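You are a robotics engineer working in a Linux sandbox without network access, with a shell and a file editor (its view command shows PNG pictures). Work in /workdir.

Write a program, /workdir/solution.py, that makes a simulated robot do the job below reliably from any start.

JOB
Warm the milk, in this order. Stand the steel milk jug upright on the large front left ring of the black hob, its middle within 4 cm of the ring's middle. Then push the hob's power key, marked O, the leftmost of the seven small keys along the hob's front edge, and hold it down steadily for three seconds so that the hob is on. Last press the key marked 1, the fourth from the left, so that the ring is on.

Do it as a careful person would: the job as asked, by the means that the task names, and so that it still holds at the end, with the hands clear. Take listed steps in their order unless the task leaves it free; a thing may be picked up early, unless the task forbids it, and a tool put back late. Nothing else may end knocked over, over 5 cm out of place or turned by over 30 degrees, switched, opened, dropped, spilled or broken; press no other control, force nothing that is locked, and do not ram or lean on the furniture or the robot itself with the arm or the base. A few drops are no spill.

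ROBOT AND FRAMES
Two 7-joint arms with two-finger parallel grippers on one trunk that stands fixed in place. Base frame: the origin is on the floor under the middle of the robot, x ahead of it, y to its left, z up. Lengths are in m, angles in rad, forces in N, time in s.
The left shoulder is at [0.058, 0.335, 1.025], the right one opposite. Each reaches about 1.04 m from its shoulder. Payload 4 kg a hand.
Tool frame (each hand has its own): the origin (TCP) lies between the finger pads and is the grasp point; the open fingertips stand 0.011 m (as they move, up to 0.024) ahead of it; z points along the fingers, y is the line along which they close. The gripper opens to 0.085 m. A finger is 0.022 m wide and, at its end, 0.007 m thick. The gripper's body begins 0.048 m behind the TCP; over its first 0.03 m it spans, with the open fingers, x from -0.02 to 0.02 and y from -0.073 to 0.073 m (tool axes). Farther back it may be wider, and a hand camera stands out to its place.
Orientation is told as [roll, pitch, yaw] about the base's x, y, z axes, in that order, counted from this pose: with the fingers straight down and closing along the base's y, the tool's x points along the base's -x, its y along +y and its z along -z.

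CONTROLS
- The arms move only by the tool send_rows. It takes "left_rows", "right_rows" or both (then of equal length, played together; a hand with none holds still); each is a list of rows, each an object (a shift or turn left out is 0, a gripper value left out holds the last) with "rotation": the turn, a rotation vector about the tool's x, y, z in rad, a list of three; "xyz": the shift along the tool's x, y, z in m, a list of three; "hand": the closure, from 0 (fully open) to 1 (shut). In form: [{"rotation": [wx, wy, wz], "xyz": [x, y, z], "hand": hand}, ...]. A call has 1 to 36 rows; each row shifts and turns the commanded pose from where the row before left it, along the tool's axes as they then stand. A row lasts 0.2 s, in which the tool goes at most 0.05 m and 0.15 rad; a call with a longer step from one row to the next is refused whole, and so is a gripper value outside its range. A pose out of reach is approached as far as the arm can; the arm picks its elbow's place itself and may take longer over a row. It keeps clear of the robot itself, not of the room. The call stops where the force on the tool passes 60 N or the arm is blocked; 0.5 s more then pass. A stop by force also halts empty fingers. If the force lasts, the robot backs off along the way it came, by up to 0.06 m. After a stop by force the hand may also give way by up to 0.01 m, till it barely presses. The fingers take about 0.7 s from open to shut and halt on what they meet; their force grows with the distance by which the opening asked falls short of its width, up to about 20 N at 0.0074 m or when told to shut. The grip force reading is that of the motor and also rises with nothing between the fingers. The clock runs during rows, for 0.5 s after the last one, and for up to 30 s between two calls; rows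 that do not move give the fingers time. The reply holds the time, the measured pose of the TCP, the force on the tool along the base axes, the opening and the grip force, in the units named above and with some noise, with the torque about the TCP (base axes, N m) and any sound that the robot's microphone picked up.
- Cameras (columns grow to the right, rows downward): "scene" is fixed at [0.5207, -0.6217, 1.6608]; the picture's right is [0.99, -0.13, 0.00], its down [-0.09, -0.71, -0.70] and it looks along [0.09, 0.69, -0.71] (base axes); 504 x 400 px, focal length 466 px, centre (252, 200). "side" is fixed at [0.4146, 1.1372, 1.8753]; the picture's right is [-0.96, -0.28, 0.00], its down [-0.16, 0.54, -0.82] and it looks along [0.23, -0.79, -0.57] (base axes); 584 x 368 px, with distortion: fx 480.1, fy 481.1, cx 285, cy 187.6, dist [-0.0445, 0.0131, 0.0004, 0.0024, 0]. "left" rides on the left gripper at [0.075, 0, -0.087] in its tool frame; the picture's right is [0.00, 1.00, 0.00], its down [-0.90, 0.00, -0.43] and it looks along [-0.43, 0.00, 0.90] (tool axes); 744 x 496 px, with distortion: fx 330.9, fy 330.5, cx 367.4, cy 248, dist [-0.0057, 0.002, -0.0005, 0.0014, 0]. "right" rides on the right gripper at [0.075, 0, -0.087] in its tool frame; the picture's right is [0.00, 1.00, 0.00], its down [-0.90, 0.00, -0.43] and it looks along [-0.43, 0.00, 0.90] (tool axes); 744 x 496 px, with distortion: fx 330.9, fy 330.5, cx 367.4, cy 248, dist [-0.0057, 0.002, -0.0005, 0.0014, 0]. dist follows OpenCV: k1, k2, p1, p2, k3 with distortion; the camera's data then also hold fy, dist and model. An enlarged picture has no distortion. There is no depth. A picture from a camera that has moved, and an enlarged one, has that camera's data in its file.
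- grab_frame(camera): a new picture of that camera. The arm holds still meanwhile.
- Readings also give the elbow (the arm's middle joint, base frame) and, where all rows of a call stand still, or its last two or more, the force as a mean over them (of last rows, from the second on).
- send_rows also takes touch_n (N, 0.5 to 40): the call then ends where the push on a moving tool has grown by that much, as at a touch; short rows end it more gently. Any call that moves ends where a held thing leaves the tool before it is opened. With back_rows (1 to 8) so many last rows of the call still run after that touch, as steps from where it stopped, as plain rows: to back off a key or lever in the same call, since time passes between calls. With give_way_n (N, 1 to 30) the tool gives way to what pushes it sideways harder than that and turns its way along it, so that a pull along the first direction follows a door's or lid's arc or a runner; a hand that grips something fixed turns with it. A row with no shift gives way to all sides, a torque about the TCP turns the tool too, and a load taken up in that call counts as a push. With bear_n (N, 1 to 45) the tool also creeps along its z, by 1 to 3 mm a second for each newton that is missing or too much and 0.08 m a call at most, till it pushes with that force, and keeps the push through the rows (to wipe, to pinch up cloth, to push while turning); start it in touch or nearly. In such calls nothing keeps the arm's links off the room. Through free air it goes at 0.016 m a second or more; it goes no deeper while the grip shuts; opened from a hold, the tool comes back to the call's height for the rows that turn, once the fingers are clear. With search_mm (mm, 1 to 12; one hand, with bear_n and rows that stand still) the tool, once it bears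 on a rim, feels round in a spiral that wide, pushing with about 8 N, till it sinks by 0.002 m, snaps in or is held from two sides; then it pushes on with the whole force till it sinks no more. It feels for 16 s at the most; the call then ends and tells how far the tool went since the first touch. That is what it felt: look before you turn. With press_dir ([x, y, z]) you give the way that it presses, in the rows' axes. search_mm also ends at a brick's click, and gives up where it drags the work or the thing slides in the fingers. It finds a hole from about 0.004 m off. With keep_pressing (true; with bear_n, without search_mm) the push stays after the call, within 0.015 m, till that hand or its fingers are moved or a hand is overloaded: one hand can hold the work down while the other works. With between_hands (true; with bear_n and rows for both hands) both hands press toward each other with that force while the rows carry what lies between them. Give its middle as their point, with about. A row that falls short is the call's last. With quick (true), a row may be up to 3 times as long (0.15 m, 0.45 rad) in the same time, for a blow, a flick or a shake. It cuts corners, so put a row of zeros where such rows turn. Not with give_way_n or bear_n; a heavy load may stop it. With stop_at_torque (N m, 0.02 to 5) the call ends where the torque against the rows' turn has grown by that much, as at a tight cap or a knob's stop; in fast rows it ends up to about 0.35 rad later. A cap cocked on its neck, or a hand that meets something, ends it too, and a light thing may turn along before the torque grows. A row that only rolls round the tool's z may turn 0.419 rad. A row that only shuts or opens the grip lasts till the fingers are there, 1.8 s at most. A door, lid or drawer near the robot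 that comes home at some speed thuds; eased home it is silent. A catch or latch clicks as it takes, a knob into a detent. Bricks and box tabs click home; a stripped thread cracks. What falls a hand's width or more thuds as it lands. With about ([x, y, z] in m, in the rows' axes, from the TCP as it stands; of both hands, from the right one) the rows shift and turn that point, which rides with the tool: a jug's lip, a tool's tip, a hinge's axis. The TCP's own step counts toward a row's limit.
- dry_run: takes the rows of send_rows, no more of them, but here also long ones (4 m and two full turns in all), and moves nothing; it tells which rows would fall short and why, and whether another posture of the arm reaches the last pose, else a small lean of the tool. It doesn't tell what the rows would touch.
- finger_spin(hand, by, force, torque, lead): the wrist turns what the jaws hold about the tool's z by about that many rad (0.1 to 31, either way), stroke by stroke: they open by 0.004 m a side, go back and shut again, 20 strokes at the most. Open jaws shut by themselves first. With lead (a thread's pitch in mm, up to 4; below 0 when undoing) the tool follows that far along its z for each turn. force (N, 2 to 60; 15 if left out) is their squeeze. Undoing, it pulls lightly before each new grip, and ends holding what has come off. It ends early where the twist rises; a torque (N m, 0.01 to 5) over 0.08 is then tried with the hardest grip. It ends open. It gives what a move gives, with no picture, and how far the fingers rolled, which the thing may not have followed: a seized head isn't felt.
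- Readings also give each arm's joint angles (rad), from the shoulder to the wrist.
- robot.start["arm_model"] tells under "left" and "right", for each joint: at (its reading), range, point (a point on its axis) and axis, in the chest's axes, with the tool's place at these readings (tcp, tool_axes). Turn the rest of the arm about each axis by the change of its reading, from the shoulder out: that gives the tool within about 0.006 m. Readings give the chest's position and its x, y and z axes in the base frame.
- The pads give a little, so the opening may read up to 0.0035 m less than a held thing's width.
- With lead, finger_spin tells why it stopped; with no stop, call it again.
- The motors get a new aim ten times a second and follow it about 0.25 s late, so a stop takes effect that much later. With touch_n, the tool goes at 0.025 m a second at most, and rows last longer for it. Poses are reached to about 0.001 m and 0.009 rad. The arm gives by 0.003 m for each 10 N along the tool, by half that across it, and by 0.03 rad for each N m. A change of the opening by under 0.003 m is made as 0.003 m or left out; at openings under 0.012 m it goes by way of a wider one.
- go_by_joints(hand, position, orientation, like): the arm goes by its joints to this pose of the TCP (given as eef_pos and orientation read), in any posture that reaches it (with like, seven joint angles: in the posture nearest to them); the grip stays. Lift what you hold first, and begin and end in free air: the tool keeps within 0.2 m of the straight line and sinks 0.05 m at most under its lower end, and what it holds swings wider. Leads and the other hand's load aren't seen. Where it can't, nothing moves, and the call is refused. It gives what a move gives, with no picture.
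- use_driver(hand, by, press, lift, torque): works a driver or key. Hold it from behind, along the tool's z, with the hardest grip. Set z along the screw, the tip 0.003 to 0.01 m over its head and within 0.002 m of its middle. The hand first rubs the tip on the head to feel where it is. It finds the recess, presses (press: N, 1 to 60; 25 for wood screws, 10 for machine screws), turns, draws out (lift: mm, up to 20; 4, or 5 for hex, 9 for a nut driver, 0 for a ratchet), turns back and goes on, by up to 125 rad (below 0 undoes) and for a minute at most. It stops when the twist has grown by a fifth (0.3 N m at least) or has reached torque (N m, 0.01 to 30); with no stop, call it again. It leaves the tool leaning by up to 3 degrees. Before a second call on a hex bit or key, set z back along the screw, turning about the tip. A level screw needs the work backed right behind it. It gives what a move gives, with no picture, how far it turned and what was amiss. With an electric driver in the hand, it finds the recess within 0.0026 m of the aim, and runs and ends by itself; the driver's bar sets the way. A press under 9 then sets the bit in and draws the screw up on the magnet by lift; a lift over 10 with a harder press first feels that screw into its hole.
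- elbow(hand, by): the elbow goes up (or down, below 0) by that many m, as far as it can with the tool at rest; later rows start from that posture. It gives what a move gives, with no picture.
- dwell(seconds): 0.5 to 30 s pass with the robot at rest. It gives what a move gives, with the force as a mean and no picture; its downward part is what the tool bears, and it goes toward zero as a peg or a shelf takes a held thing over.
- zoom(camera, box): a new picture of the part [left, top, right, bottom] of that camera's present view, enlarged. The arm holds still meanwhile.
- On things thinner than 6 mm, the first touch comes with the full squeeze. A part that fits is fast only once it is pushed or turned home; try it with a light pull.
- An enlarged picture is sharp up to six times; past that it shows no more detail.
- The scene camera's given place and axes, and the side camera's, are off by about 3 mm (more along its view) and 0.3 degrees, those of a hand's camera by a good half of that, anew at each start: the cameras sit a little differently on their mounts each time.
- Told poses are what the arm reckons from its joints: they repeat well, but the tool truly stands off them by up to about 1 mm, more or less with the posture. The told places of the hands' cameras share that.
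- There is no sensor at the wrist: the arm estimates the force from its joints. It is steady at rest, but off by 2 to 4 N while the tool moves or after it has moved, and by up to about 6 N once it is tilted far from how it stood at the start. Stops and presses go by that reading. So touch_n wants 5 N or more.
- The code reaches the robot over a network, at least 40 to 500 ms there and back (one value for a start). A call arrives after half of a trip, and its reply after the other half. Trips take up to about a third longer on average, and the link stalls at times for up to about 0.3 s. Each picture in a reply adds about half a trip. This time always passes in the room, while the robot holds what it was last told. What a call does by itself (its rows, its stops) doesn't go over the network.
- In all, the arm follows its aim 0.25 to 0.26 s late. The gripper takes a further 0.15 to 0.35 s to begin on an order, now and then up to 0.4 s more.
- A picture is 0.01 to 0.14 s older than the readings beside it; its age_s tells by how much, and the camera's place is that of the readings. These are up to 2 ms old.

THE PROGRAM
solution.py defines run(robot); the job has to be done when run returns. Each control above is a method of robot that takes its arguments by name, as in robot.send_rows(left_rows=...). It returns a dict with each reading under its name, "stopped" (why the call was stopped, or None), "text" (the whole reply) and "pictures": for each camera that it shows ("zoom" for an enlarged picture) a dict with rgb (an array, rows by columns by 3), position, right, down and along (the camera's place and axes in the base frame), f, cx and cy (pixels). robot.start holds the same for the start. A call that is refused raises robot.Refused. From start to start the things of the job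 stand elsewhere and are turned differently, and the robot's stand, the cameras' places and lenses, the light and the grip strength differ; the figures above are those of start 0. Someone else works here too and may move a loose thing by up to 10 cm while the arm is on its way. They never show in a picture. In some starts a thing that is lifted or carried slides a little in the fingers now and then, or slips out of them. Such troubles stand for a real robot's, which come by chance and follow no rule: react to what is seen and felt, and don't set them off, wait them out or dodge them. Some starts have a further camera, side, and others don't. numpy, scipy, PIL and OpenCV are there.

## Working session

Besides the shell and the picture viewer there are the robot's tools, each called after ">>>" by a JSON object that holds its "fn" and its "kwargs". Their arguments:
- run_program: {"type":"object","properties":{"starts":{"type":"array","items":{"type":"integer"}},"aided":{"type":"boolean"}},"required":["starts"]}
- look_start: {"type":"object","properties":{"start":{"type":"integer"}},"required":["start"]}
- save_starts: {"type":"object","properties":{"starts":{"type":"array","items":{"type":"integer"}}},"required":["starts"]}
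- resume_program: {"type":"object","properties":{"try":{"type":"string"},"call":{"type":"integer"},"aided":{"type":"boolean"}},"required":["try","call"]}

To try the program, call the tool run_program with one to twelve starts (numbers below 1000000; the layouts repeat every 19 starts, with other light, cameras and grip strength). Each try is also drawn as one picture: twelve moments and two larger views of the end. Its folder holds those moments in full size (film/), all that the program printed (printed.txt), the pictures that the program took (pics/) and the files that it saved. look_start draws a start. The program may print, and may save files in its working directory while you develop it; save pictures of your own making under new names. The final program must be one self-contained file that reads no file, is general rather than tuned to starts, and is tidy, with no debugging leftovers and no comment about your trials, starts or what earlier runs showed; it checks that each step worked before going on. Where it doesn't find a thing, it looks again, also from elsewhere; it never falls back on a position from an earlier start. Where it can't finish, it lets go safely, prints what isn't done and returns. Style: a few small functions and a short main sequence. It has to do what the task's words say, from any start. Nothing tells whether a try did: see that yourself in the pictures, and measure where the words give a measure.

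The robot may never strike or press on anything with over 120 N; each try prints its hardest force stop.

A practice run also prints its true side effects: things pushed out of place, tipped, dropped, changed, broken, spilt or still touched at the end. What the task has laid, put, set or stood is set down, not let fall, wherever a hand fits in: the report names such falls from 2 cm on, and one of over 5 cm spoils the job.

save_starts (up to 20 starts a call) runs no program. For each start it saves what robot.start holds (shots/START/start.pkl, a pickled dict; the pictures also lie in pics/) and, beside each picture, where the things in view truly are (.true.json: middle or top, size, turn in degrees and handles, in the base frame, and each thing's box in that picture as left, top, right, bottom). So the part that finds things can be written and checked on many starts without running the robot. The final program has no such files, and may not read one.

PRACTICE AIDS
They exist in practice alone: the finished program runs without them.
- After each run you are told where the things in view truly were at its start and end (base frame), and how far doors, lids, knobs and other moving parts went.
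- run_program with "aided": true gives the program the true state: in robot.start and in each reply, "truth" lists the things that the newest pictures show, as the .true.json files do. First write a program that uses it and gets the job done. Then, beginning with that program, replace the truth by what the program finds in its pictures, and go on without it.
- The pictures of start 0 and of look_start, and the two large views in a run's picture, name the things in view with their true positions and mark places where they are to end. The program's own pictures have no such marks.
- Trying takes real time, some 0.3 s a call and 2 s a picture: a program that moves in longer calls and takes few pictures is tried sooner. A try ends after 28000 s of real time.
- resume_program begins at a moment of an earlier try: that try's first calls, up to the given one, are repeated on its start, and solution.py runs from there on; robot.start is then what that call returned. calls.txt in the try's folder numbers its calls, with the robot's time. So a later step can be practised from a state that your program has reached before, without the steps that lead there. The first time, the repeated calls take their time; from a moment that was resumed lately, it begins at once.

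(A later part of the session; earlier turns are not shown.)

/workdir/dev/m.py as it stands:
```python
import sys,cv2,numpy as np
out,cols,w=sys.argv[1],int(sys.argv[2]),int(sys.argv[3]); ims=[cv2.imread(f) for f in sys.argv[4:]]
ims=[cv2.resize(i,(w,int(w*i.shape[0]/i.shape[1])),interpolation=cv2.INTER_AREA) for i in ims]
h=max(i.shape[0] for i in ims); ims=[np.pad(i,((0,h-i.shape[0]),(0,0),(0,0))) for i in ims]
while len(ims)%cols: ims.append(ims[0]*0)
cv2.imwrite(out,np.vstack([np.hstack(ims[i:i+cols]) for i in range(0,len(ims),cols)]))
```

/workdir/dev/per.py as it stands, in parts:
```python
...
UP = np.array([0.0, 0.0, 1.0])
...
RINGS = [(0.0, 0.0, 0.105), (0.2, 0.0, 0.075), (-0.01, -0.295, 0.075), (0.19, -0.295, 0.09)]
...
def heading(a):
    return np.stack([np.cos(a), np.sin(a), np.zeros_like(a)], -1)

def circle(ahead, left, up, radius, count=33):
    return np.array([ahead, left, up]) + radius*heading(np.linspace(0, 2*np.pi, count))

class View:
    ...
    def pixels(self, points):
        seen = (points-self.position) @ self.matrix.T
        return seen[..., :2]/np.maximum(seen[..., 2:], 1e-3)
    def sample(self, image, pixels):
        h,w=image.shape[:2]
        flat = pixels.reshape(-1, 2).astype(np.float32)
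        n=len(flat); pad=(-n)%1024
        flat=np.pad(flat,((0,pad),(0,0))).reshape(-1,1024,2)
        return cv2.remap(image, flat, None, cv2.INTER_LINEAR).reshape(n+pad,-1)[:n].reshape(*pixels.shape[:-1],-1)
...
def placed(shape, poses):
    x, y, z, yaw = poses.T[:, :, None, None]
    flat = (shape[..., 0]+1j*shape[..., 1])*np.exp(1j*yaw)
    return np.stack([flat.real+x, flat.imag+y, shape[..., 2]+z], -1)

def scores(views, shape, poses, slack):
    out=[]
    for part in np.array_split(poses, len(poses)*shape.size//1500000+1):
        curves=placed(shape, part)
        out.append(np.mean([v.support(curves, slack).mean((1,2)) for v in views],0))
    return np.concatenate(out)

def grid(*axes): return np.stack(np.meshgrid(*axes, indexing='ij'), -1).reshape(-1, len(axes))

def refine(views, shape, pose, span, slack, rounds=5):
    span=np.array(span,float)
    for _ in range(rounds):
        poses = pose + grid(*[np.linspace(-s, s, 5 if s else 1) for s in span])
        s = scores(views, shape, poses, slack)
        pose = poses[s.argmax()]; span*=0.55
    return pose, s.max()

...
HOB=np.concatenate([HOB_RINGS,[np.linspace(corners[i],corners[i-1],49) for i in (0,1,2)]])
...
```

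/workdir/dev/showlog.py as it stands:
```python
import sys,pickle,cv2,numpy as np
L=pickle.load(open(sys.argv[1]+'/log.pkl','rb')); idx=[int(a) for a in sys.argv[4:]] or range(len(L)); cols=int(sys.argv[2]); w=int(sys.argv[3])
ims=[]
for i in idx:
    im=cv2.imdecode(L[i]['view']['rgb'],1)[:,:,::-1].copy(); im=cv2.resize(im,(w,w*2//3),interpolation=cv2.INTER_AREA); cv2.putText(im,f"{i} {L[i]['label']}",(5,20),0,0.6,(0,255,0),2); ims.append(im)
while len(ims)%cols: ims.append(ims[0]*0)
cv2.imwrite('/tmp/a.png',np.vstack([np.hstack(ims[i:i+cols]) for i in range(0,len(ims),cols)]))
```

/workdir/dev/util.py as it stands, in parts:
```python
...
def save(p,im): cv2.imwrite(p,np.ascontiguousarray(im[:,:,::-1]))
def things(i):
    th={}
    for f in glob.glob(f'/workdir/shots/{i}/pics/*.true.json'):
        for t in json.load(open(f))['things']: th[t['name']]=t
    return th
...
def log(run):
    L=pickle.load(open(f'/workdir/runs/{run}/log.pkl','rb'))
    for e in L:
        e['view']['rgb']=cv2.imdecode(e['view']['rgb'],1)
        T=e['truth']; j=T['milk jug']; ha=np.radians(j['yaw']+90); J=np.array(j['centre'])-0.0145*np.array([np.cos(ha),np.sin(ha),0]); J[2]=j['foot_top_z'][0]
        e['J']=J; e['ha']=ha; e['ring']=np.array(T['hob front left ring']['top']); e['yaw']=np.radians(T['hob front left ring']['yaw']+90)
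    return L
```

```bash
cd /workdir/dev; cat > t6.py <<'E'
from util import *
import os
runs=sorted(r for r in os.listdir('../runs') if r[:3] in('006','007'))
for run in runs:
    L=log(run); i=int(run.split('start')[1]); T0=things(i%19)
    print(run,'jug moved start->survey',(np.array(L[0]['truth']['milk jug']['centre'])-T0['milk jug']['centre']).round(3),'survey->overview',(L[2]['J']-L[0]['J']).round(3),round(np.degrees(L[2]['ha']-L[0]['ha'])),end=' ')
    for n,t in L[-1]['truth'].items():
        if n in T0 and 'centre' in t and n not in('milk jug','dishwasher tablet') and np.linalg.norm(np.array(t['centre'])-T0[n]['centre'])>0.004: print(n,np.array(t['centre'])-T0[n]['centre'],end=' ')
    print()
print({k:(v.get('centre'),v.get('size')) for k,v in L[-1]['truth'].items()})
E
python t6.py
```

```text
006_start11 jug moved start->survey [0. 0. 0.] survey->overview [0. 0. 0.] 0 
006_start14 jug moved start->survey [0. 0. 0.] survey->overview [0. 0. 0.] 0 
006_start3 jug moved start->survey [0. 0. 0.] survey->overview [0. 0. 0.] 0 
006_start9 jug moved start->survey [0. 0. 0.] survey->overview [0. 0. 0.] 0 
007_start1 jug moved start->survey [0. 0. 0.] survey->overview [0. 0. 0.] 0 
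007_start10 jug moved start->survey [0. 0. 0.] survey->overview [0. 0. 0.] 0 
007_start12 jug moved start->survey [0. 0. 0.] survey->overview [0. 0. 0.] 0 
007_start13 jug moved start->survey [0. 0. 0.] survey->overview [0. 0. 0.] 0 
007_start15 jug moved start->survey [0. 0. 0.] survey->overview [0. 0. 0.] 0 
007_start16 jug moved start->survey [0. 0. 0.] survey->overview [0. 0. 0.] 0 
007_start17 jug moved start->survey [0. 0. 0.] survey->overview [0. 0. 0.] 0 
007_start4 jug moved start->survey [0. 0. 0.] survey->overview [0. 0. 0.] 0 
007_start5 jug moved start->survey [0. 0. 0.] survey->overview [0. 0. 0.] 0 
007_start6 jug moved start->survey [0. 0. 0.] survey->overview [0. 0. 0.] 0 
007_start7 jug moved start->survey [0. 0. 0.] survey->overview [0. 0. 0.] 0 
007_start8 jug moved start->survey [0. 0. 0.] survey->overview [0. 0. 0.] 0 
{'milk jug': ([0.851, -0.079, 0.93], [0.076, 0.105, 0.088]), 'hob front left ring': (None, [0.168, 0.168]), 'hob power key': ([0.679, -0.086, 0.886], None), 'hob one zone key': ([0.679, -0.226, 0.886], None), 'hob two zone key': ([0.679, -0.266, 0.886], None), 'hob three zone key': ([0.679, -0.306, 0.886], None), 'hob plus key': ([0.679, -0.166, 0.886], None), 'hob four zone key': ([0.679, -0.346, 0.886], None), 'hob minus key': ([0.679, -0.126, 0.886], None), 'dishwasher tablet': ([0.7, 0.144, 0.891], [0.036, 0.026, 0.015]), 'tablet dish': ([0.7, 0.19, 0.887], [0.07, 0.15, 0.014]), 'oven temperature dial': ([0.572, -0.386, 0.776], None), 'dishwasher program dial': ([0.598, 0.397, 0.761], None), 'espresso machine steam wand': ([0.895, 0.6, 1.186], None), 'coffee tamper': ([0.95, 0.29, 0.92], [0.057, 0.057, 0.08]), 'knock box': ([1.04, 0.2, 0.93], [0.12, 0.114, 0.1]), 'coffee grinder dial': ([1.034, 0.42, 0.928], None), 'coffee grinder':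 ([1.058, 0.42, 1.003], [0.11, 0.195, 0.245]), 'oven mode dial': ([0.572, -0.046, 0.776], None)}
```

```bash
cd /workdir/runs; sed -n 5,14p 007_start1/moves.txt | sed 's/\] \[[^]]*\] \[[^]]*\]//; s/w \([0-9.]*\) \[[^]]*\] \[[^]]*\]/w \1/' | cut -c1-260; echo; sed -n 5,24p 007_start15/moves.txt | sed 's/w \([0-9.]*\) \[[^]]*\] \[[^]]*\]/w \1/' | cut -c1-260; cd ../dev; python showlog.py ../runs/007_start1 4 460 6 7 8 9 10 11 12 13; cp /tmp/a.png /tmp/b.png;  python showlog.py ../runs/007_start15 4 460 7 8 9 10 15 16 17 18; python m.py /tmp/c.png 1 1840 /tmp/b.png /tmp/a.png
```

```text
   left t 28.2 [0.8196, 0.1537, 0.942] F [1.0, 0.1, -2.7] w 0.074 None [] 
   left t 29.6 [0.8186, 0.1542, 0.9614] F [-0.5, 1.3, -5.1] w 0.074 None [] 
   left t 31.4 [0.8132, 0.1135, 0.9619] F [1.0, 3.2, -6.1] w 0.074 None [] 
   left t 34.1 [0.8224, 0.0594, 0.9679] F [1.7, 8.2, 2.1] w 0.0676 None [] 
   left t 35.9 [0.8226, 0.0591, 0.968] F [-0.8, 2.8, -0.8] w 0.068 stopped in row 5 (left hand): the force on the tool changed by as much as was asked; the commanded pose now lies on the row's line, as far along as the tool got [] 
   left t 37.5 [0.8226, 0.0591, 0.968] F [0.3, 1.1, -0.2] w 0.0852 None [] 
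   left t 40.3 [0.7386, 0.0907, 1.0309] F [0.9, 3.4, -3.6] w 0.0852 None [] 
   left t 42.6 [0.6381, 0.1304, 1.1205] F [0.5, 2.7, -2.7] w 0.0852 None [] 
   left t 45.1 [0.74, 0.1001, 1.0018] F [-0.5, 3.2, -0.2] w 0.0852 None [] 
   left t 47.3 [0.7804, 0.0816, 0.9723] F [-0.3, 3.0, -2.4] w 0.0852 None [] 

   left t 34.0 [0.839, 0.2437, 0.9418] F [-2.4, 1.4, -2.5] w 0.0736 None [] 
   left t 36.3 [0.8383, 0.2442, 0.9614] F [-2.2, 1.8, -7.2] w 0.0736 None [] 
   left t 39.7 [0.813, 0.2038, 0.964] F [0.3, 3.2, 1.1] w 0.068 None [] 
   left t 42.2 [0.8125, 0.2036, 0.964] F [-1.3, 2.5, -1.1] w 0.068 stopped in row 4 (left hand): the force on the tool changed by as much as was asked; the commanded pose now lies on the row's line, as far along as the tool got [] 
   left t 44.5 [0.8127, 0.2036, 0.964] F [-0.8, 2.2, -2.1] w 0.0851 None [] 
   left t 47.7 [0.7245, 0.2186, 1.0272] F [-1.8, 0.9, -2.0] w 0.0851 None [] 
   left t 50.9 [0.6142, 0.2377, 1.1196] F [-1.7, 1.0, -0.9] w 0.0851 None [] 
   left t 54.3 [0.7185, 0.2195, 1.0027] F [-3.2, 1.0, -0.4] w 0.0851 None [] 
   left t 57.5 [0.7641, 0.2109, 0.9721] F [-2.3, 1.2, -0.9] w 0.0851 None [] 
   left t 60.8 [0.7991, 0.2062, 0.9452] F [-2.8, 0.1, -0.9] w 0.0851 None [] 
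   left t 63.6 [0.7988, 0.206, 0.9457] F [-3.0, 0.2, -0.9] w 0.0752 None [] 
   left t 66.8 [0.7994, 0.2046, 0.9681] F [-1.1, 1.4, -1.1] w 0.0669 stopped in row 3 (left hand): the held thing left the tool; the commanded pose is now the measured one [] 
   left t 69.4 [0.7995, 0.2045, 0.9681] F [-0.9, 1.8, -1.1] w 0.0669 stopped in row 4 (left hand): the force on the tool changed by as much as was asked; the commanded pose now lies on the row's line, as far along as the tool got [] 
   left t 71.9 [0.7994, 0.2045, 0.9681] F [-0.8, 1.6, -1.6] w 0.0851 None [] 
   left t 75.1 [0.7107, 0.2203, 1.0305] F [-0.4, 2.1, -3.4] w 0.0851 None [] 
   left t 78.4 [0.6062, 0.2387, 1.1214] F [0.0, 0.2, -2.7] w 0.0851 None [] 
   left t 81.7 [0.7105, 0.2204, 1.0025] F [-3.4, 1.0, -0.8] w 0.0851 None [] 
   left t 84.8 [0.7546, 0.2123, 0.9718] F [-1.9, 1.0, -1.1] w 0.0851 None [] 
   left t 88.0 [0.7908, 0.2073, 0.9456] F [-3.4, 2.0, -0.3] w 0.0851 None [] 
   left t 91.0 [0.7905, 0.2068, 0.946] F [-2.2, 1.8, -0.8] w 0.0723 None [] 
```

View /tmp/c.png

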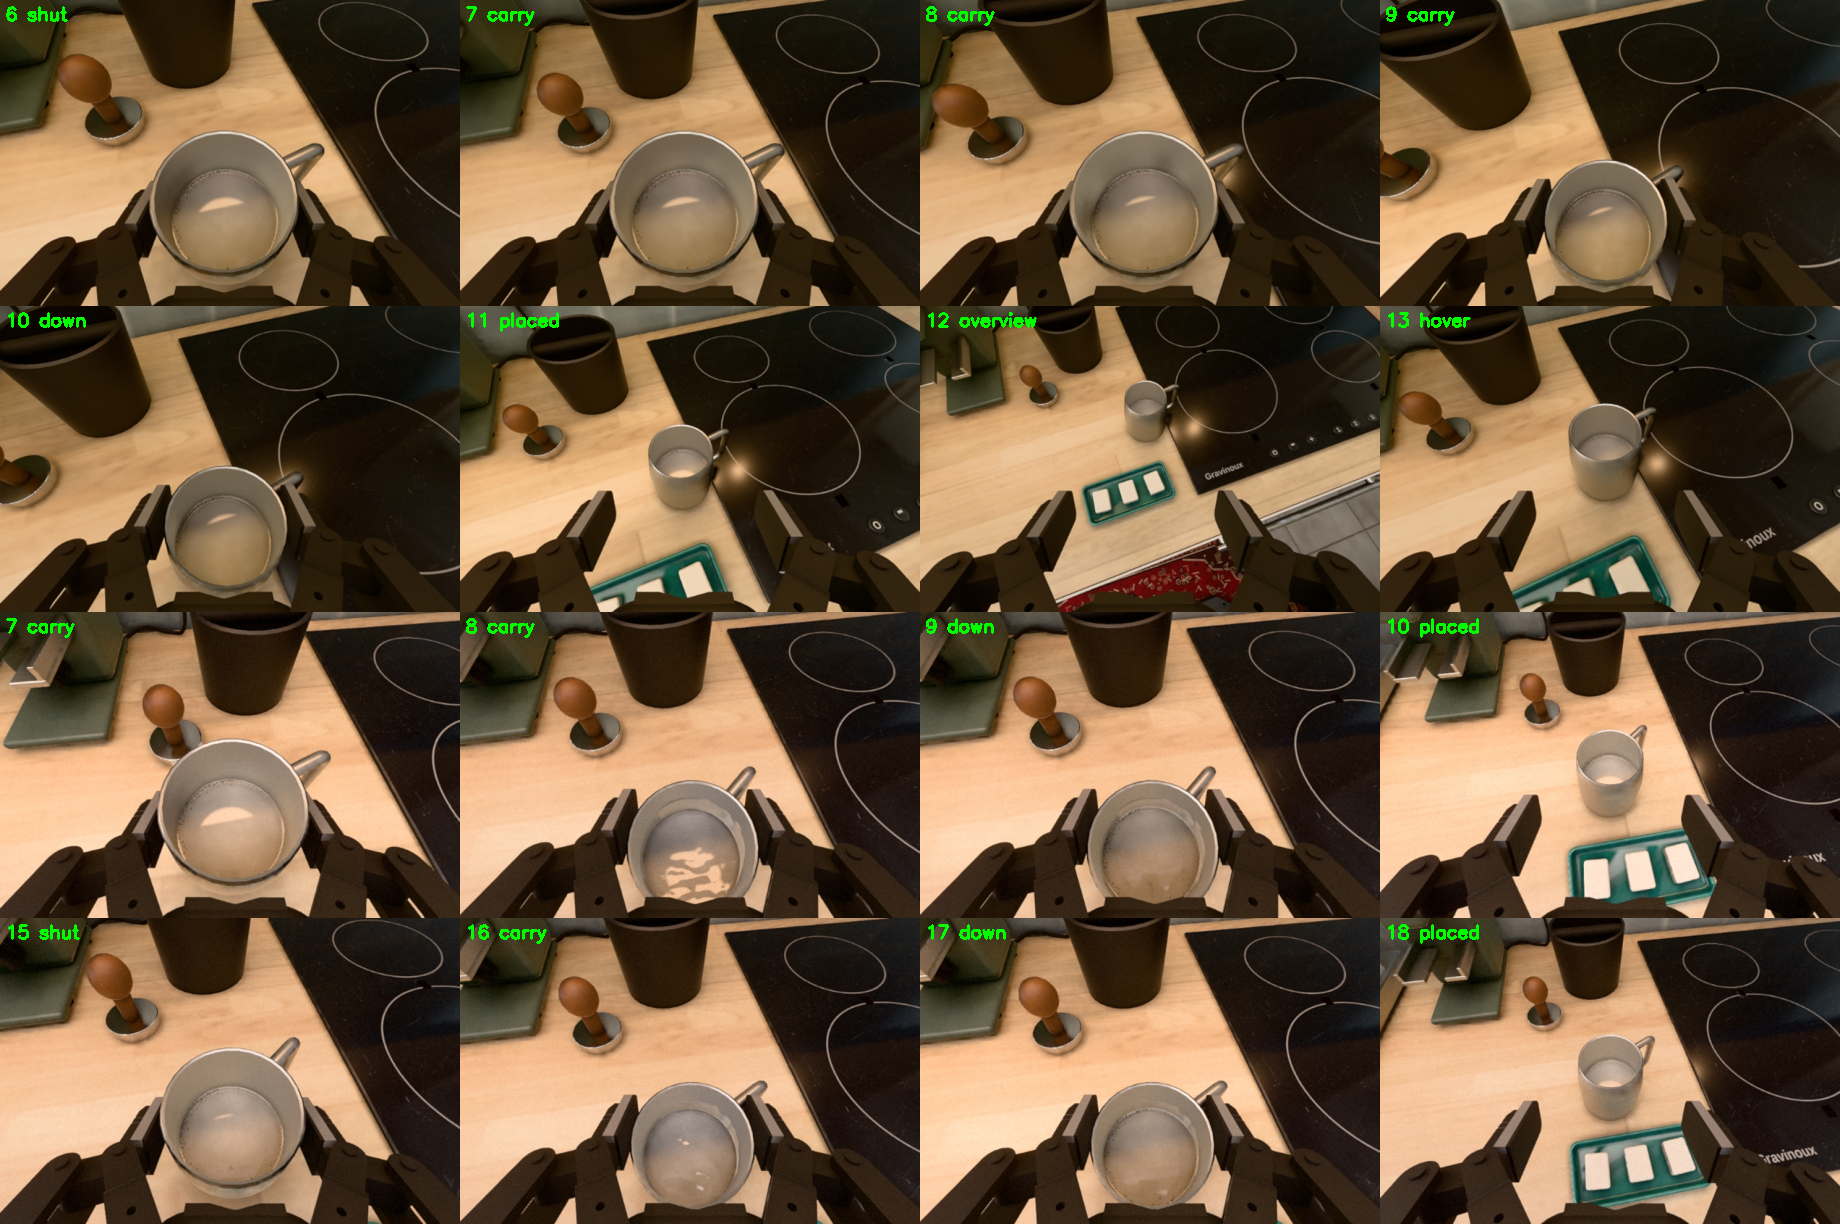

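```bash
cd /workdir/dev; python - <<'E'
from util import *
ims=[]
for run in ['007_start4','007_start13','006_start9']:
    L=log(run)
    ims.append(np.hstack([cv2.resize(e['view']['rgb'],(620,413)) for e in L if e['label'] in('hob','keys','end')]))
save('/tmp/a.png',np.vstack(ims))
E
```

```text
(no output)
```

View /tmp/a.png

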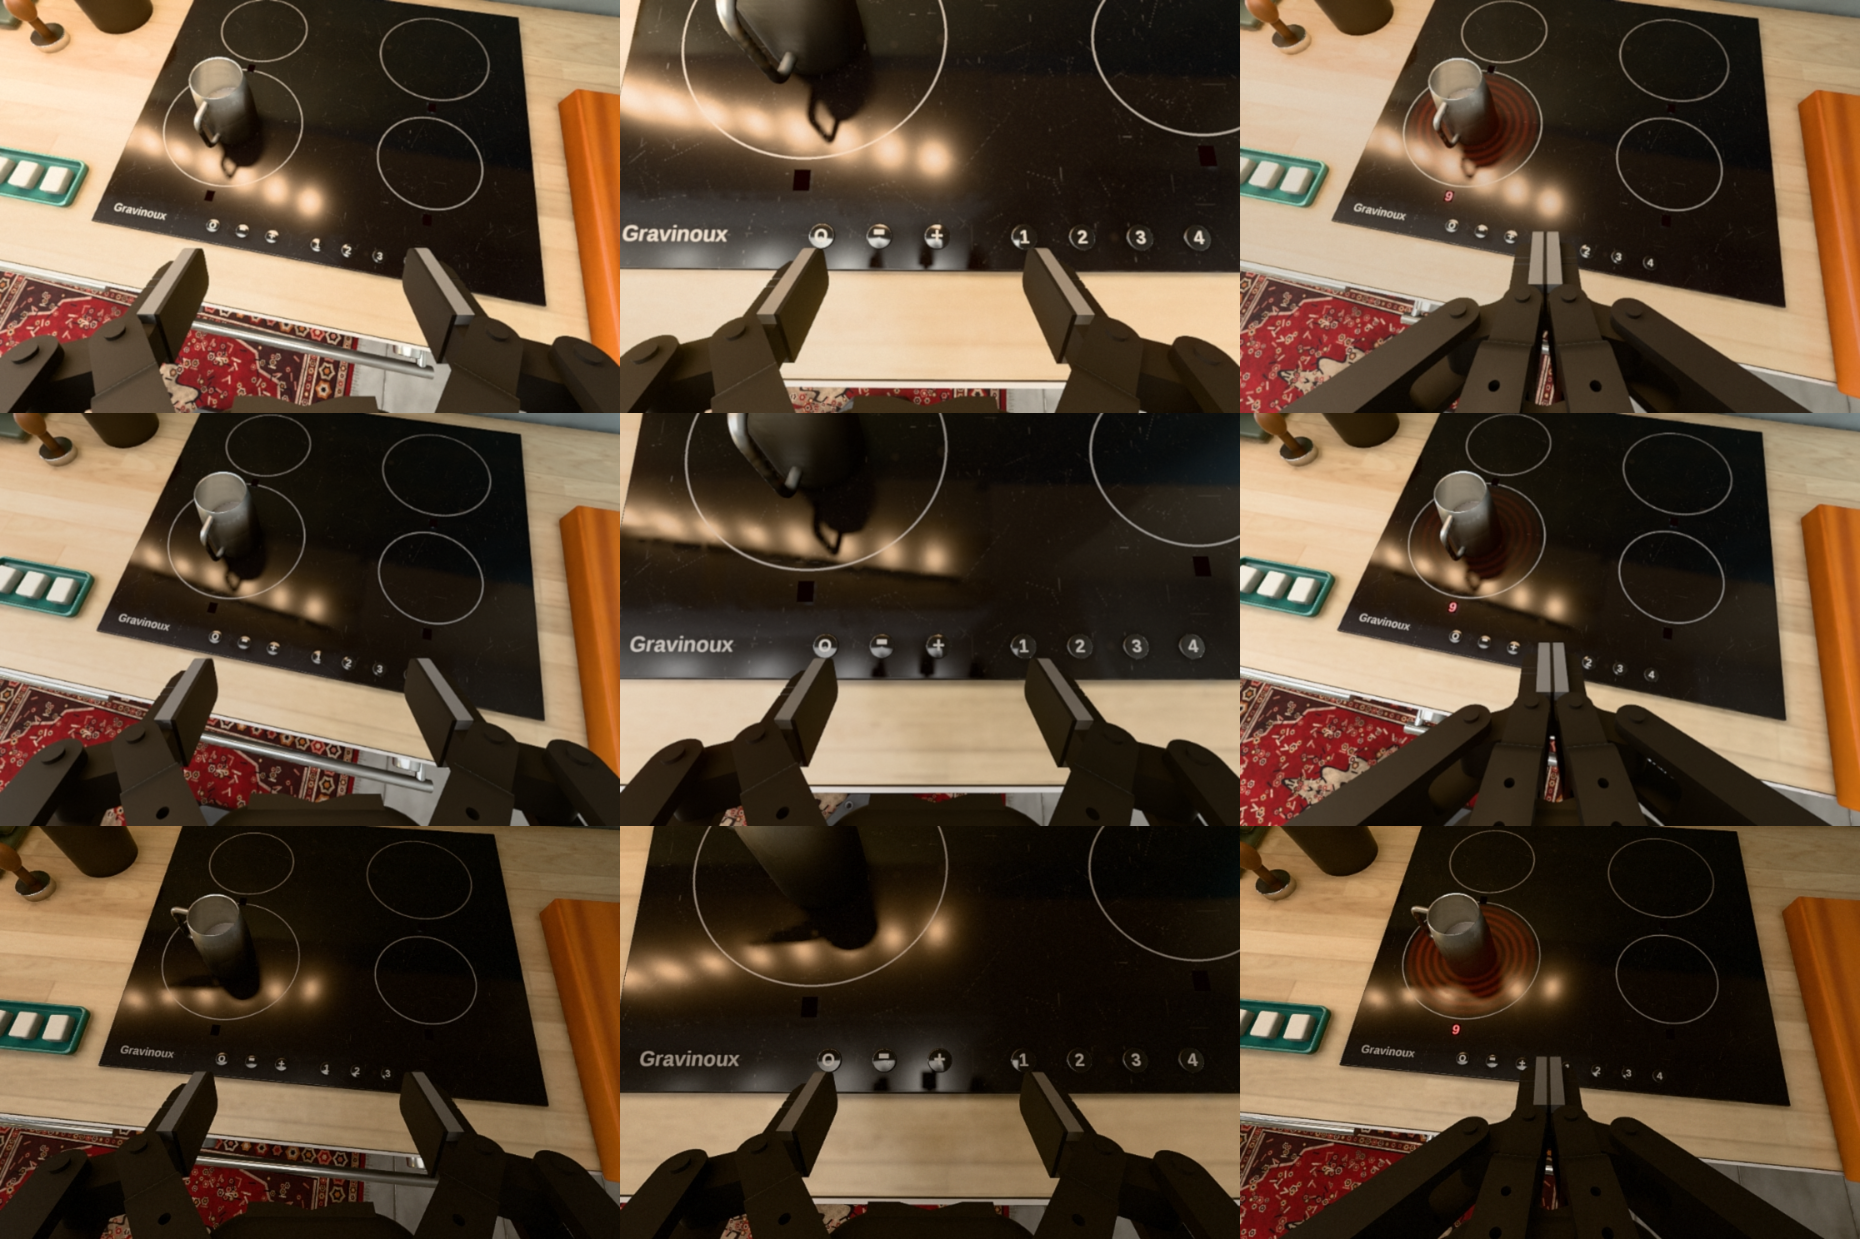

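```bash
cd /workdir/dev; cat > t7.py <<'E'
from util import *
from per import *
import os
np.set_printoptions(suppress=True,linewidth=200)
runs=sorted(r for r in os.listdir('../runs') if r[:3] in('006','007'))
R=[]
for run in runs:
    L=log(run); red=[]
    for e in L:
        p0=np.r_[e['ring'],e['yaw']]
        if e['label'] in('hob','keys','end'):
            v=View(e['view'])
            pts=placed(grid(np.arange(-0.134,-0.11,0.001),np.arange(-0.012,0.012,0.001),[0.])[None],p0[None])
            c=v.sample(v.rgb,v.pixels(pts)).reshape(-1,3)
            k=(c[:,0]-2*c[:,1]+c[:,2]); 
            red.append((e['label'],int(np.sort(c[:,0]-c[:,1])[-10]),int(np.sort(k)[-10])))
        if e['label'] not in('hob',): continue
        out=[]
        for k,(a,l,r) in enumerate(RINGS):
            best=max(((*refine([v],circle(a,l,0,rr,97)[None],p0,(0.008,0.008,0,0),0.001,6),rr) for rr in r+np.arange(-0.003,0.0031,0.0005)),key=lambda x:x[1])
            d=best[0][:3]-p0[:3]; out+=list(np.array([d@heading(e['yaw']),d@heading(e['yaw']+np.pi/2),best[2]-r])*1000)
        for k in (4,5,6):
            ds=np.arange(-0.012,0.012,0.0005); n=heading(e['yaw']+(0 if k==5 else np.pi/2))
            s=scores([v],HOB[k:k+1],p0+np.c_[ds[:,None]*n,ds*0],0.0005); out.append(ds[s.argmax()]*1000)
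        R.append(out)
    print(run,red)
R=np.array(R); print(R.round(1)); print(R.mean(0).round(1)); print(R.std(0).round(1))
E
python t7.py
```

```text
006_start11 [('hob', 27, 8), ('keys', 23, 7), ('end', 99, 95)]
006_start14 [('hob', 34, 33), ('keys', 27, 26), ('end', 89, 85)]
006_start3 [('hob', 23, 16), ('keys', 26, 18), ('end', 91, 88)]
006_start9 [('hob', 15, 6), ('keys', 14, 7), ('end', 108, 105)]
007_start1 [('hob', 22, 18), ('keys', 17, 14), ('end', 77, 77)]
007_start10 [('hob', 21, 15), ('keys', 17, 12), ('end', 96, 94)]
007_start12 [('hob', 27, 19), ('keys', 23, 17), ('end', 101, 95)]
007_start13 [('hob', 14, 12), ('keys', 14, 12), ('end', 88, 90)]
007_start15 [('hob', 19, 18), ('keys', 18, 18), ('end', 91, 85)]
007_start16 [('hob', 36, 26), ('keys', 32, 27), ('end', 86, 80)]
007_start17 [('hob', 21, 18), ('keys', 16, 13), ('end', 95, 87)]
007_start4 [('hob', 30, 23), ('keys', 27, 24), ('end', 73, 69)]
007_start5 [('hob', 26, 23), ('keys', 27, 27), ('end', 75, 74)]
007_start6 [('hob', 17, 17), ('keys', 15, 15), ('end', 87, 86)]
007_start7 [('hob', 17, 16), ('keys', 15, 15), ('end', 79, 77)]
007_start8 [('hob', 27, 14), ('keys', 26, 13), ('end', 97, 91)]
[[ 0.5  0.5  1.  -4.  -1.   1.5 -1.9  1.7  1.  -4.   1.6  1.  -3.   1.   4.5]
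 [ 0.7  4.5  0.  -7.1  1.2 -2.  -1.   5.5  1.  -3.8  5.9  1.  -0.5  3.   9. ]
 [-1.2 -0.  -1.5 -3.3 -2.8 -1.5 -0.7 -1.  -3.  -1.5 -1.5 -3.  -2.5  1.5  1.5]
 [ 0.3 -5.2 -1.  -4.1 -3.9  1.  -1.7  0.4  0.5 -4.4  0.2  0.5 -7.   2.   3.5]
 [ 0.5  6.6  0.5  4.4  4.  -2.5  1.   0.7  2.5  3.   0.7  3.   6.   0.   0.5]
 [-1.   4.2 -1.   3.   5.5 -2.5  3.3  2.7  2.   4.9  3.5  2.5  4.   2.   3. ]
 [-1.   2.5 -1.5 -1.8  2.7 -1.   1.8  1.2  1.5  2.8  1.5 -2.   1.   2.   1.5]
 [ 2.3 -1.2  1.5  0.4 -2.  -3.   0.  -0.5 -3.   0.  -0.7  2.  -3.   2.5  2. ]
 [ 0.   0.9  0.  -3.  -1.5  2.5 -1.7  0.2  1.5 -3.2  0.7  2.  -4.5  0.5  3. ]
 [-2.7  1.8 -1.5 -2.7  1.2 -1.   0.   1.7 -2.5  0.4  1.8 -2.5  2.5  0.5  2.5]
 [-4.4  2.   0.5 -3.   1.2 -1.  -4.8  3.3  1.  -7.2  3.8  1.  -2.  -2.   6.5]
 [-3.3  0.4 -1.  -3.5 -0.  -1.  -1.2 -1.  -2.5 -0.2 -1.2 -2.5  1.5 -0.5 -1. ]
 [ 0.   1.7 -0.5 -1.5  2.8 -1.   1.7  2.  -2.   1.8  1.7 -2.   0.   2.5  3. ]
 [ 3.3  2.5  2.  -1.1  0.4 -1.   0.5  2.3 -2.5  1.2  1.4 -2.5  1.5  2.   4. ]
 [-0.9  2.   0.  -1.3 -1.   2.5 -1.7 -0.5 -3.  -1.7 -0.8 -3.  -2.5  0.5  1. ]
 [-1.  -0.7  1.  -2.5 -0.8 -3.  -0.5 -2.  -2.   0.  -1.   2.  -1.5  0.5 -0.5]]
[-0.5  1.4 -0.1 -1.9  0.4 -0.8 -0.4  1.  -0.6 -0.7  1.1 -0.2 -0.6  1.1  2.8]
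[1.9 2.6 1.1 2.7 2.4 1.7 1.8 1.8 2.  3.1 2.  2.2 3.2 1.3 2.4]
```

```bash
cd /workdir/dev; cat > t8.py <<'E'
from util import *
from per import *
import os,sys
np.set_printoptions(suppress=True,linewidth=200)
runs=sorted(r for r in os.listdir('../runs') if r[:3] in('006','007'))
data=[(run,e,View(e['view'])) for run in runs for e in log(run) if e['label'] in('hover','at')]
for name,shape in (('mid',circle(0,0,0.088,0.0315,49)[None]),('two',np.array([circle(0,0,0.088,r,49) for r in (0.0325,0.0305)])),('.032',circle(0,0,0.088,0.032,49)[None]),('.031',circle(0,0,0.088,0.031,49)[None])):
  for slack in (0.0005,0.001):
    R=[]
    for run,e,v in data:
        J=np.r_[e['J'],0]
        poses=J+grid(*[np.arange(-0.009,0.01,0.002)]*3,[0.])
        s=scores([v],shape,poses,0.0015); p,sc=refine([v],shape,poses[s.argmax()],(0.002,0.002,0.002,0),slack,4)
        far=J+[0.03,0,0,0]+grid(*[np.arange(-0.009,0.01,0.002)]*3,[0.]); sf=scores([v],shape,far,0.0015); pf,scf=refine([v],shape,far[sf.argmax()],(0.002,0.002,0.002,0),slack,4)
        d=(p-J)[:3]; ray=e['J']+0.088*UP-v.position; dist=np.linalg.norm(ray); ray/=dist; side=np.cross(ray,UP); side/=np.linalg.norm(side)
        R.append([dist,*(1000*np.array([d@ray,d@side,d@np.cross(side,ray)])),sc,scf])
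    R=np.array(R)
    for lo,hi in ((0,0.12),(0.12,0.16),(0.16,0.3)):
        m=(R[:,0]>lo)&(R[:,0]<=hi); print(name,slack,m.sum(),R[m].mean(0).round(2),R[m].std(0).round(2)[1:4],abs(R[m]).max(0).round(1)[1:4],'min sc',R[m,4].min().round(2),'max false',R[m,5].max().round(2))
E
python t8.py
```

```text
mid 0.0005 22 [ 0.09 -1.2   0.24 -0.44  0.94  0.16] [2.4  1.65 0.84] [5.8 2.9 1.9] min sc 0.9 max false 0.24
mid 0.0005 22 [ 0.13 -0.28 -0.06 -0.05  0.91  0.14] [2.62 1.79 1.13] [6.  3.3 2.8] min sc 0.82 max false 0.25
mid 0.0005 22 [ 0.18  0.43 -0.03 -0.35  0.91  0.16] [3.03 1.81 1.19] [7.2 3.4 3.1] min sc 0.86 max false 0.25
mid 0.001 22 [ 0.09  0.13  0.29 -0.59  0.92  0.16] [2.39 1.64 0.94] [5.4 2.9 2.3] min sc 0.88 max false 0.28
mid 0.001 22 [ 0.13  0.33 -0.04 -0.32  0.9   0.15] [2.51 1.78 1.08] [5.8 3.4 2.6] min sc 0.81 max false 0.26
mid 0.001 22 [ 0.18  0.62  0.02 -0.63  0.9   0.16] [2.6  1.81 1.22] [6.2 3.4 2.8] min sc 0.86 max false 0.34
two 0.0005 22 [ 0.09 -0.83  0.31 -0.46  0.89  0.14] [2.2  1.68 0.86] [5.6 3.  2.1] min sc 0.82 max false 0.22
two 0.0005 22 [ 0.13 -0.9   0.03 -0.59  0.86  0.14] [2.28 1.79 0.94] [6.5 3.1 2.3] min sc 0.78 max false 0.21
two 0.0005 22 [ 0.18 -0.01 -0.11 -0.55  0.86  0.15] [2.61 1.82 1.23] [5.4 3.3 2.9] min sc 0.82 max false 0.26
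two 0.001 22 [ 0.09 -0.36  0.23 -0.66  0.89  0.15] [2.32 1.62 0.98] [5.5 2.7 2.2] min sc 0.85 max false 0.28
two 0.001 22 [ 0.13  0.01 -0.01 -0.44  0.87  0.16] [2.47 1.82 0.95] [5.6 3.4 2.1] min sc 0.79 max false 0.29
two 0.001 22 [ 0.18  0.61 -0.03 -0.6   0.88  0.16] [2.5  1.83 1.17] [5.9 3.5 2.7] min sc 0.84 max false 0.34
.032 0.0005 22 [ 0.09  0.35  0.24 -0.48  0.94  0.15] [2.48 1.68 0.86] [5.7 2.9 1.9] min sc 0.9 max false 0.23
.032 0.0005 22 [ 0.13  1.82 -0.07 -0.05  0.91  0.14] [2.67 1.83 1.13] [7.7 3.4 2.7] min sc 0.82 max false 0.25
.032 0.0005 22 [ 0.18  3.19 -0.05 -0.35  0.91  0.16] [3.09 1.82 1.21] [10.   3.5  3.1] min sc 0.86 max false 0.24
.032 0.001 22 [ 0.09  1.58  0.28 -0.62  0.92  0.16] [2.43 1.67 0.97] [6.3 2.8 2.4] min sc 0.88 max false 0.27
.032 0.001 22 [ 0.13  2.44 -0.04 -0.33  0.9   0.16] [2.5  1.81 1.1 ] [8.  3.4 2.6] min sc 0.81 max false 0.27
.032 0.001 22 [ 0.18  3.41  0.02 -0.63  0.9   0.16] [2.61 1.86 1.23] [9.5 3.4 2.8] min sc 0.86 max false 0.33
.031 0.0005 22 [ 0.09 -2.53  0.24 -0.49  0.94  0.15] [2.39 1.61 0.81] [7.3 2.7 1.9] min sc 0.9 max false 0.23
.031 0.0005 22 [ 0.13 -2.46 -0.06 -0.02  0.91  0.14] [2.61 1.76 1.06] [8.1 3.3 2.6] min sc 0.82 max false 0.25
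.031 0.0005 22 [ 0.18 -2.55 -0.04 -0.31  0.91  0.17] [3.03 1.78 1.2 ] [7.1 3.3 3. ] min sc 0.86 max false 0.29
.031 0.001 22 [ 0.09 -1.34  0.27 -0.6   0.92  0.16] [2.37 1.63 0.92] [7.  2.8 2.3] min sc 0.88 max false 0.29
.031 0.001 22 [ 0.13 -1.76 -0.07 -0.32  0.9   0.15] [2.49 1.73 1.07] [6.8 3.3 2.6] min sc 0.81 max false 0.27
.031 0.001 22 [ 0.18 -2.34  0.03 -0.62  0.9   0.16] [2.67 1.79 1.21] [7.  3.3 2.7] min sc 0.86 max false 0.33
```

```bash
cd /workdir/dev; python - <<'E'
from util import *
from per import *
ims=[]
for run,i in (('007_start7',0),('007_start6',2)):
    e=log(run)[i]; v=View(e['view']); p,ax=e['pose']
    S=5; im=cv2.resize(v.rgb.astype(np.uint8)[280:420,160:580],None,fx=S*0.88,fy=S*0.88,interpolation=cv2.INTER_CUBIC); S*=0.88
    for sg in (1,-1):
        for x in (0.011,-0.011):
            for y in (0.0425,0.0495):
                for z in (0.011,-0.026):
                    q=(v.pixels(p+ax@[x,sg*y,z])+0.5-[160,280])*S
                    cv2.circle(im,tuple(q.round().astype(int)),3,(255,0,0) if x>0 else (0,255,0),-1)
    ims.append(im)
save('/tmp/a.png',np.vstack(ims))
E
```

```text
(no output)
```

View /tmp/a.png

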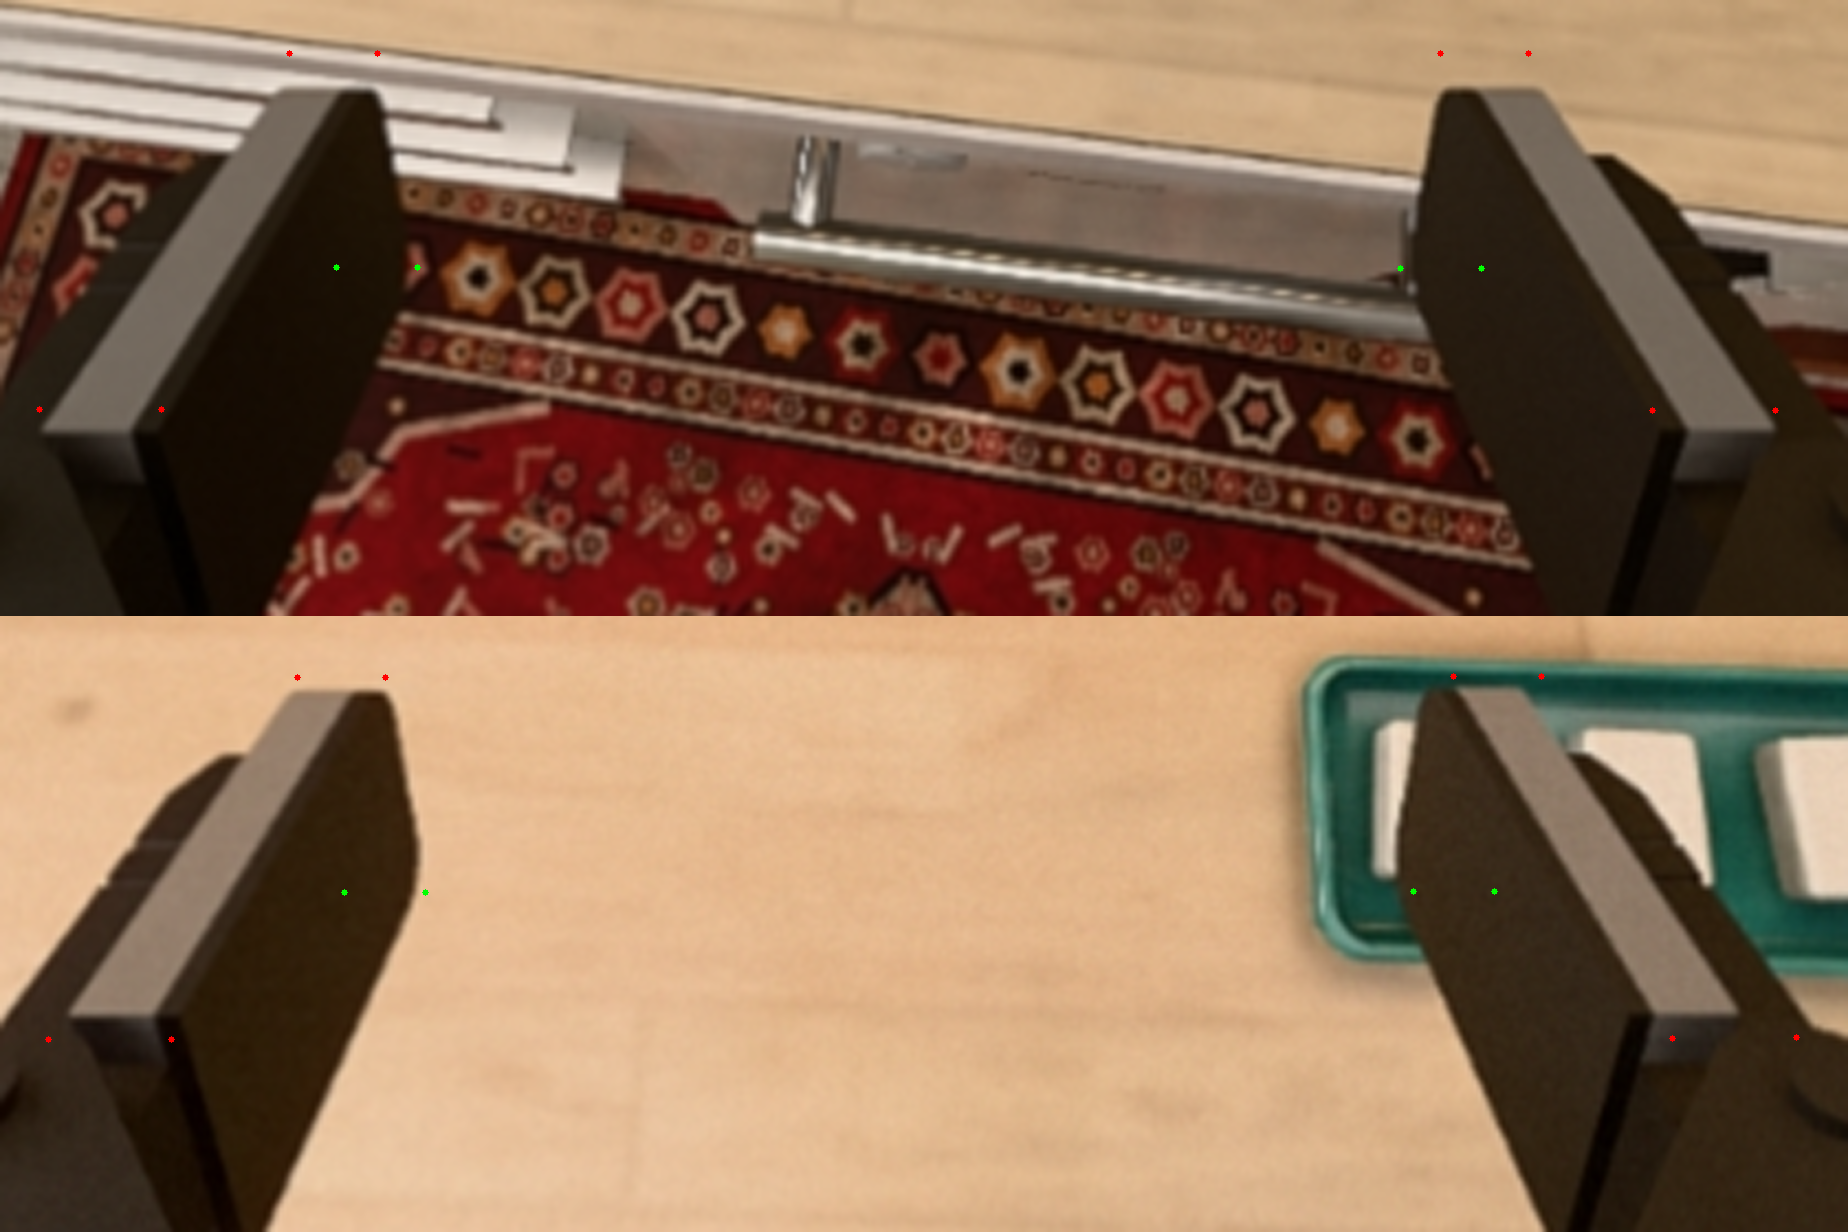

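```bash
cd /workdir/dev; cat > t9.py <<'E'
from util import *
from per import *
import os,sys
np.set_printoptions(suppress=True,linewidth=200)
runs=sorted(r for r in os.listdir('../runs') if r[:3] in('006','007'))
def fingers(x,y0,y1,z0,z1):
    c=np.array([(x,y0,z0),(x,y1,z0),(x,y1,z1),(x,y0,z1)])
    return np.array([np.linspace(c[i-1],c[i],13)*[1,s,1] for i in range(4) for s in (1,-1)])
def cal(e,F,v=None):
    v=v or View(e['view']); p,ax=e['pose']; shape=F@ax.T; J=np.r_[p,0]
    poses=J+grid(*[np.arange(-0.008,0.0081,0.001)]*3,[0.])
    s=scores([v],shape,poses,0.0007); q,sc=refine([v],shape,poses[s.argmax()],(0.001,0.001,0.001,0),0.0003,4)
    return (q-J)[:3]@ax,sc
if __name__=='__main__':
  LL={r:log(r) for r in runs}
  if len(sys.argv)>1:
    for y0 in (0.0438,0.0443,0.0448):
      for y1 in (0.049,0.0495,0.05):
        for z1 in (0.0085,0.0095,0.0105):
            print(y0,y1,z1,np.mean([cal(LL[r][2],fingers(0.011,y0,y1,-0.026,z1))[1] for r in runs[:6]]).round(3))
    sys.exit()
  F=fingers(0.011,0.0443,0.0495,-0.026,0.0095); D=[]
  for run in runs:
    L=LL[run]; side=L[2]['side']; e0=[e for e in L[:2] if e['side']==side][0]
    o0,s0=cal(e0,F); o1,s1=cal(L[2],F); errs=[]
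    for e in L[3:6]:
        v=View(e['view']); J=np.r_[e['J'],0]; shape=circle(0,0,0.088,0.0315,49)[None]
        poses=J+grid(*[np.arange(-0.009,0.01,0.002)]*3,[0.])
        s=scores([v],shape,poses,0.0015); p,sc=refine([v],shape,poses[s.argmax()],(0.002,0.002,0.002,0),0.001,4)
        errs.append((p-J)[:3]@e['pose'][1])
    D.append(np.array(errs)-o0)
    print(run,(o0*1e3).round(1),round(s0,2),(o1*1e3).round(1),round(s1,2),*(np.array(errs)*1e3).round(1))
  D=np.array(D)*1e3; print(D.mean(0).round(1),D.std(0).round(1))
E
python t9.py x | sort -k4 -n | tail -5; python t9.py
```

```text
0.0448 0.049 0.0095 0.893
0.0448 0.0495 0.0095 0.894
0.0443 0.049 0.0085 0.908
0.0448 0.0495 0.0085 0.912
0.0448 0.049 0.0085 0.927
006_start11 [-1.7 -0.3  1. ] 0.74 [-1.8  0.1  1.4] 0.88 [-0.8 -0.1 -2.4] [-0.8 -0.2 -0.7] [-1.1  0.2  0.8]
006_start14 [ 1.3 -1.6 -1. ] 0.84 [ 1.8 -0.5 -1.7] 0.86 [ 3.9 -1.5 -2.7] [ 4.7 -2.  -3.2] [ 4.5 -1.1 -3.4]
006_start3 [-0.6  0.4 -1.4] 0.87 [-0.6  0.4 -2.1] 0.82 [-0.9  3.4 -1.9] [-0.7  3.3 -1.5] [-0.8  2.5 -2.2]
006_start9 [-3.1  1.2  3.3] 0.8 [-2.8  1.   3.9] 0.88 [-4.   1.7  5.2] [-4.   1.6  4.6] [-3.6  1.6  3.4]
007_start1 [-2.3 -1.4  1.3] 0.85 [-2.3 -1.3  0.9] 0.88 [-3.4 -3.3  3.2] [-2.3 -2.8  1.2] [-2.9 -2.5  0.9]
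007_start10 [ 0.3  0.8 -0. ] 0.83 [ 0.3  1.2 -0.7] 0.85 [-0.5  1.9  0.9] [-0.4  1.7  1.4] [-0.6  1.2  0.5]
007_start12 [-0.9  1.8 -4. ] 0.87 [-0.8  2.5 -3.9] 0.88 [-0.7  1.6 -2.2] [ 0.9  0.9 -4.4] [ 1.1  1.2 -4.4]
007_start13 [-1.1  1.3  3.6] 0.84 [-1.1  0.8  3.7] 0.85 [-0.4  1.2  4.9] [0.6 0.7 2.7] [1.2 0.9 2.8]
007_start15 [-0.7  2.9  0.8] 0.81 [-0.6  2.7 -0.2] 0.75 [-1.6  2.3  2.5] [-1.   2.2  1.9] [-1.   2.3  0.1]
007_start16 [-1.5 -0.5  0.6] 0.86 [-1.9 -1.4  0.6] 0.77 [-0.4 -0.4  0.3] [ 0.5  0.1 -0.6] [-0.  -0.5 -0.2]
007_start17 [-2.5 -2.   2.7] 0.74 [-3.5 -1.7  2.5] 0.75 [-2.6 -2.6  1.5] [-2.5 -3.   1.9] [-2.4 -2.2 -0.2]
007_start4 [-2.7 -0.2  1.3] 0.81 [-2.4  0.1  0.6] 0.83 [-1.4 -0.7  1.5] [-0.6 -0.3  0.2] [-0.3 -0.6  0.6]
007_start5 [-1.3 -1.1 -0.9] 0.83 [-1.4 -1.2 -1. ] 0.82 [ 1.6 -1.4 -3.5] [ 1.  -1.3 -1.8] [ 1.1 -1.7 -2.4]
007_start6 [-1.8 -1.1  2.9] 0.85 [-1.8 -1.1  3.2] 0.88 [-1.4 -0.3  3.2] [-2.  -0.5  3.6] [-2.  -0.6  2.6]
007_start7 [-1.3  0.1 -0.9] 0.85 [-1.   0.1 -1. ] 0.85 [ 1.  -0.4 -0.5] [ 1.5  0.3 -1.8] [ 1.2  0.2 -0.5]
007_start8 [ 1.5  0.2 -2.7] 0.81 [ 1.6 -0.3 -2.8] 0.82 [ 0.7 -0.3 -1.5] [ 1.  -0.2 -2. ] [ 0.8  0.  -3.9]
[[ 0.5  0.   0.1]
 [ 0.9 -0.  -0.3]
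 [ 0.9  0.  -0.7]] [[1.3 1.  1.6]
 [1.3 1.  1.1]
 [1.4 0.7 0.9]]
```

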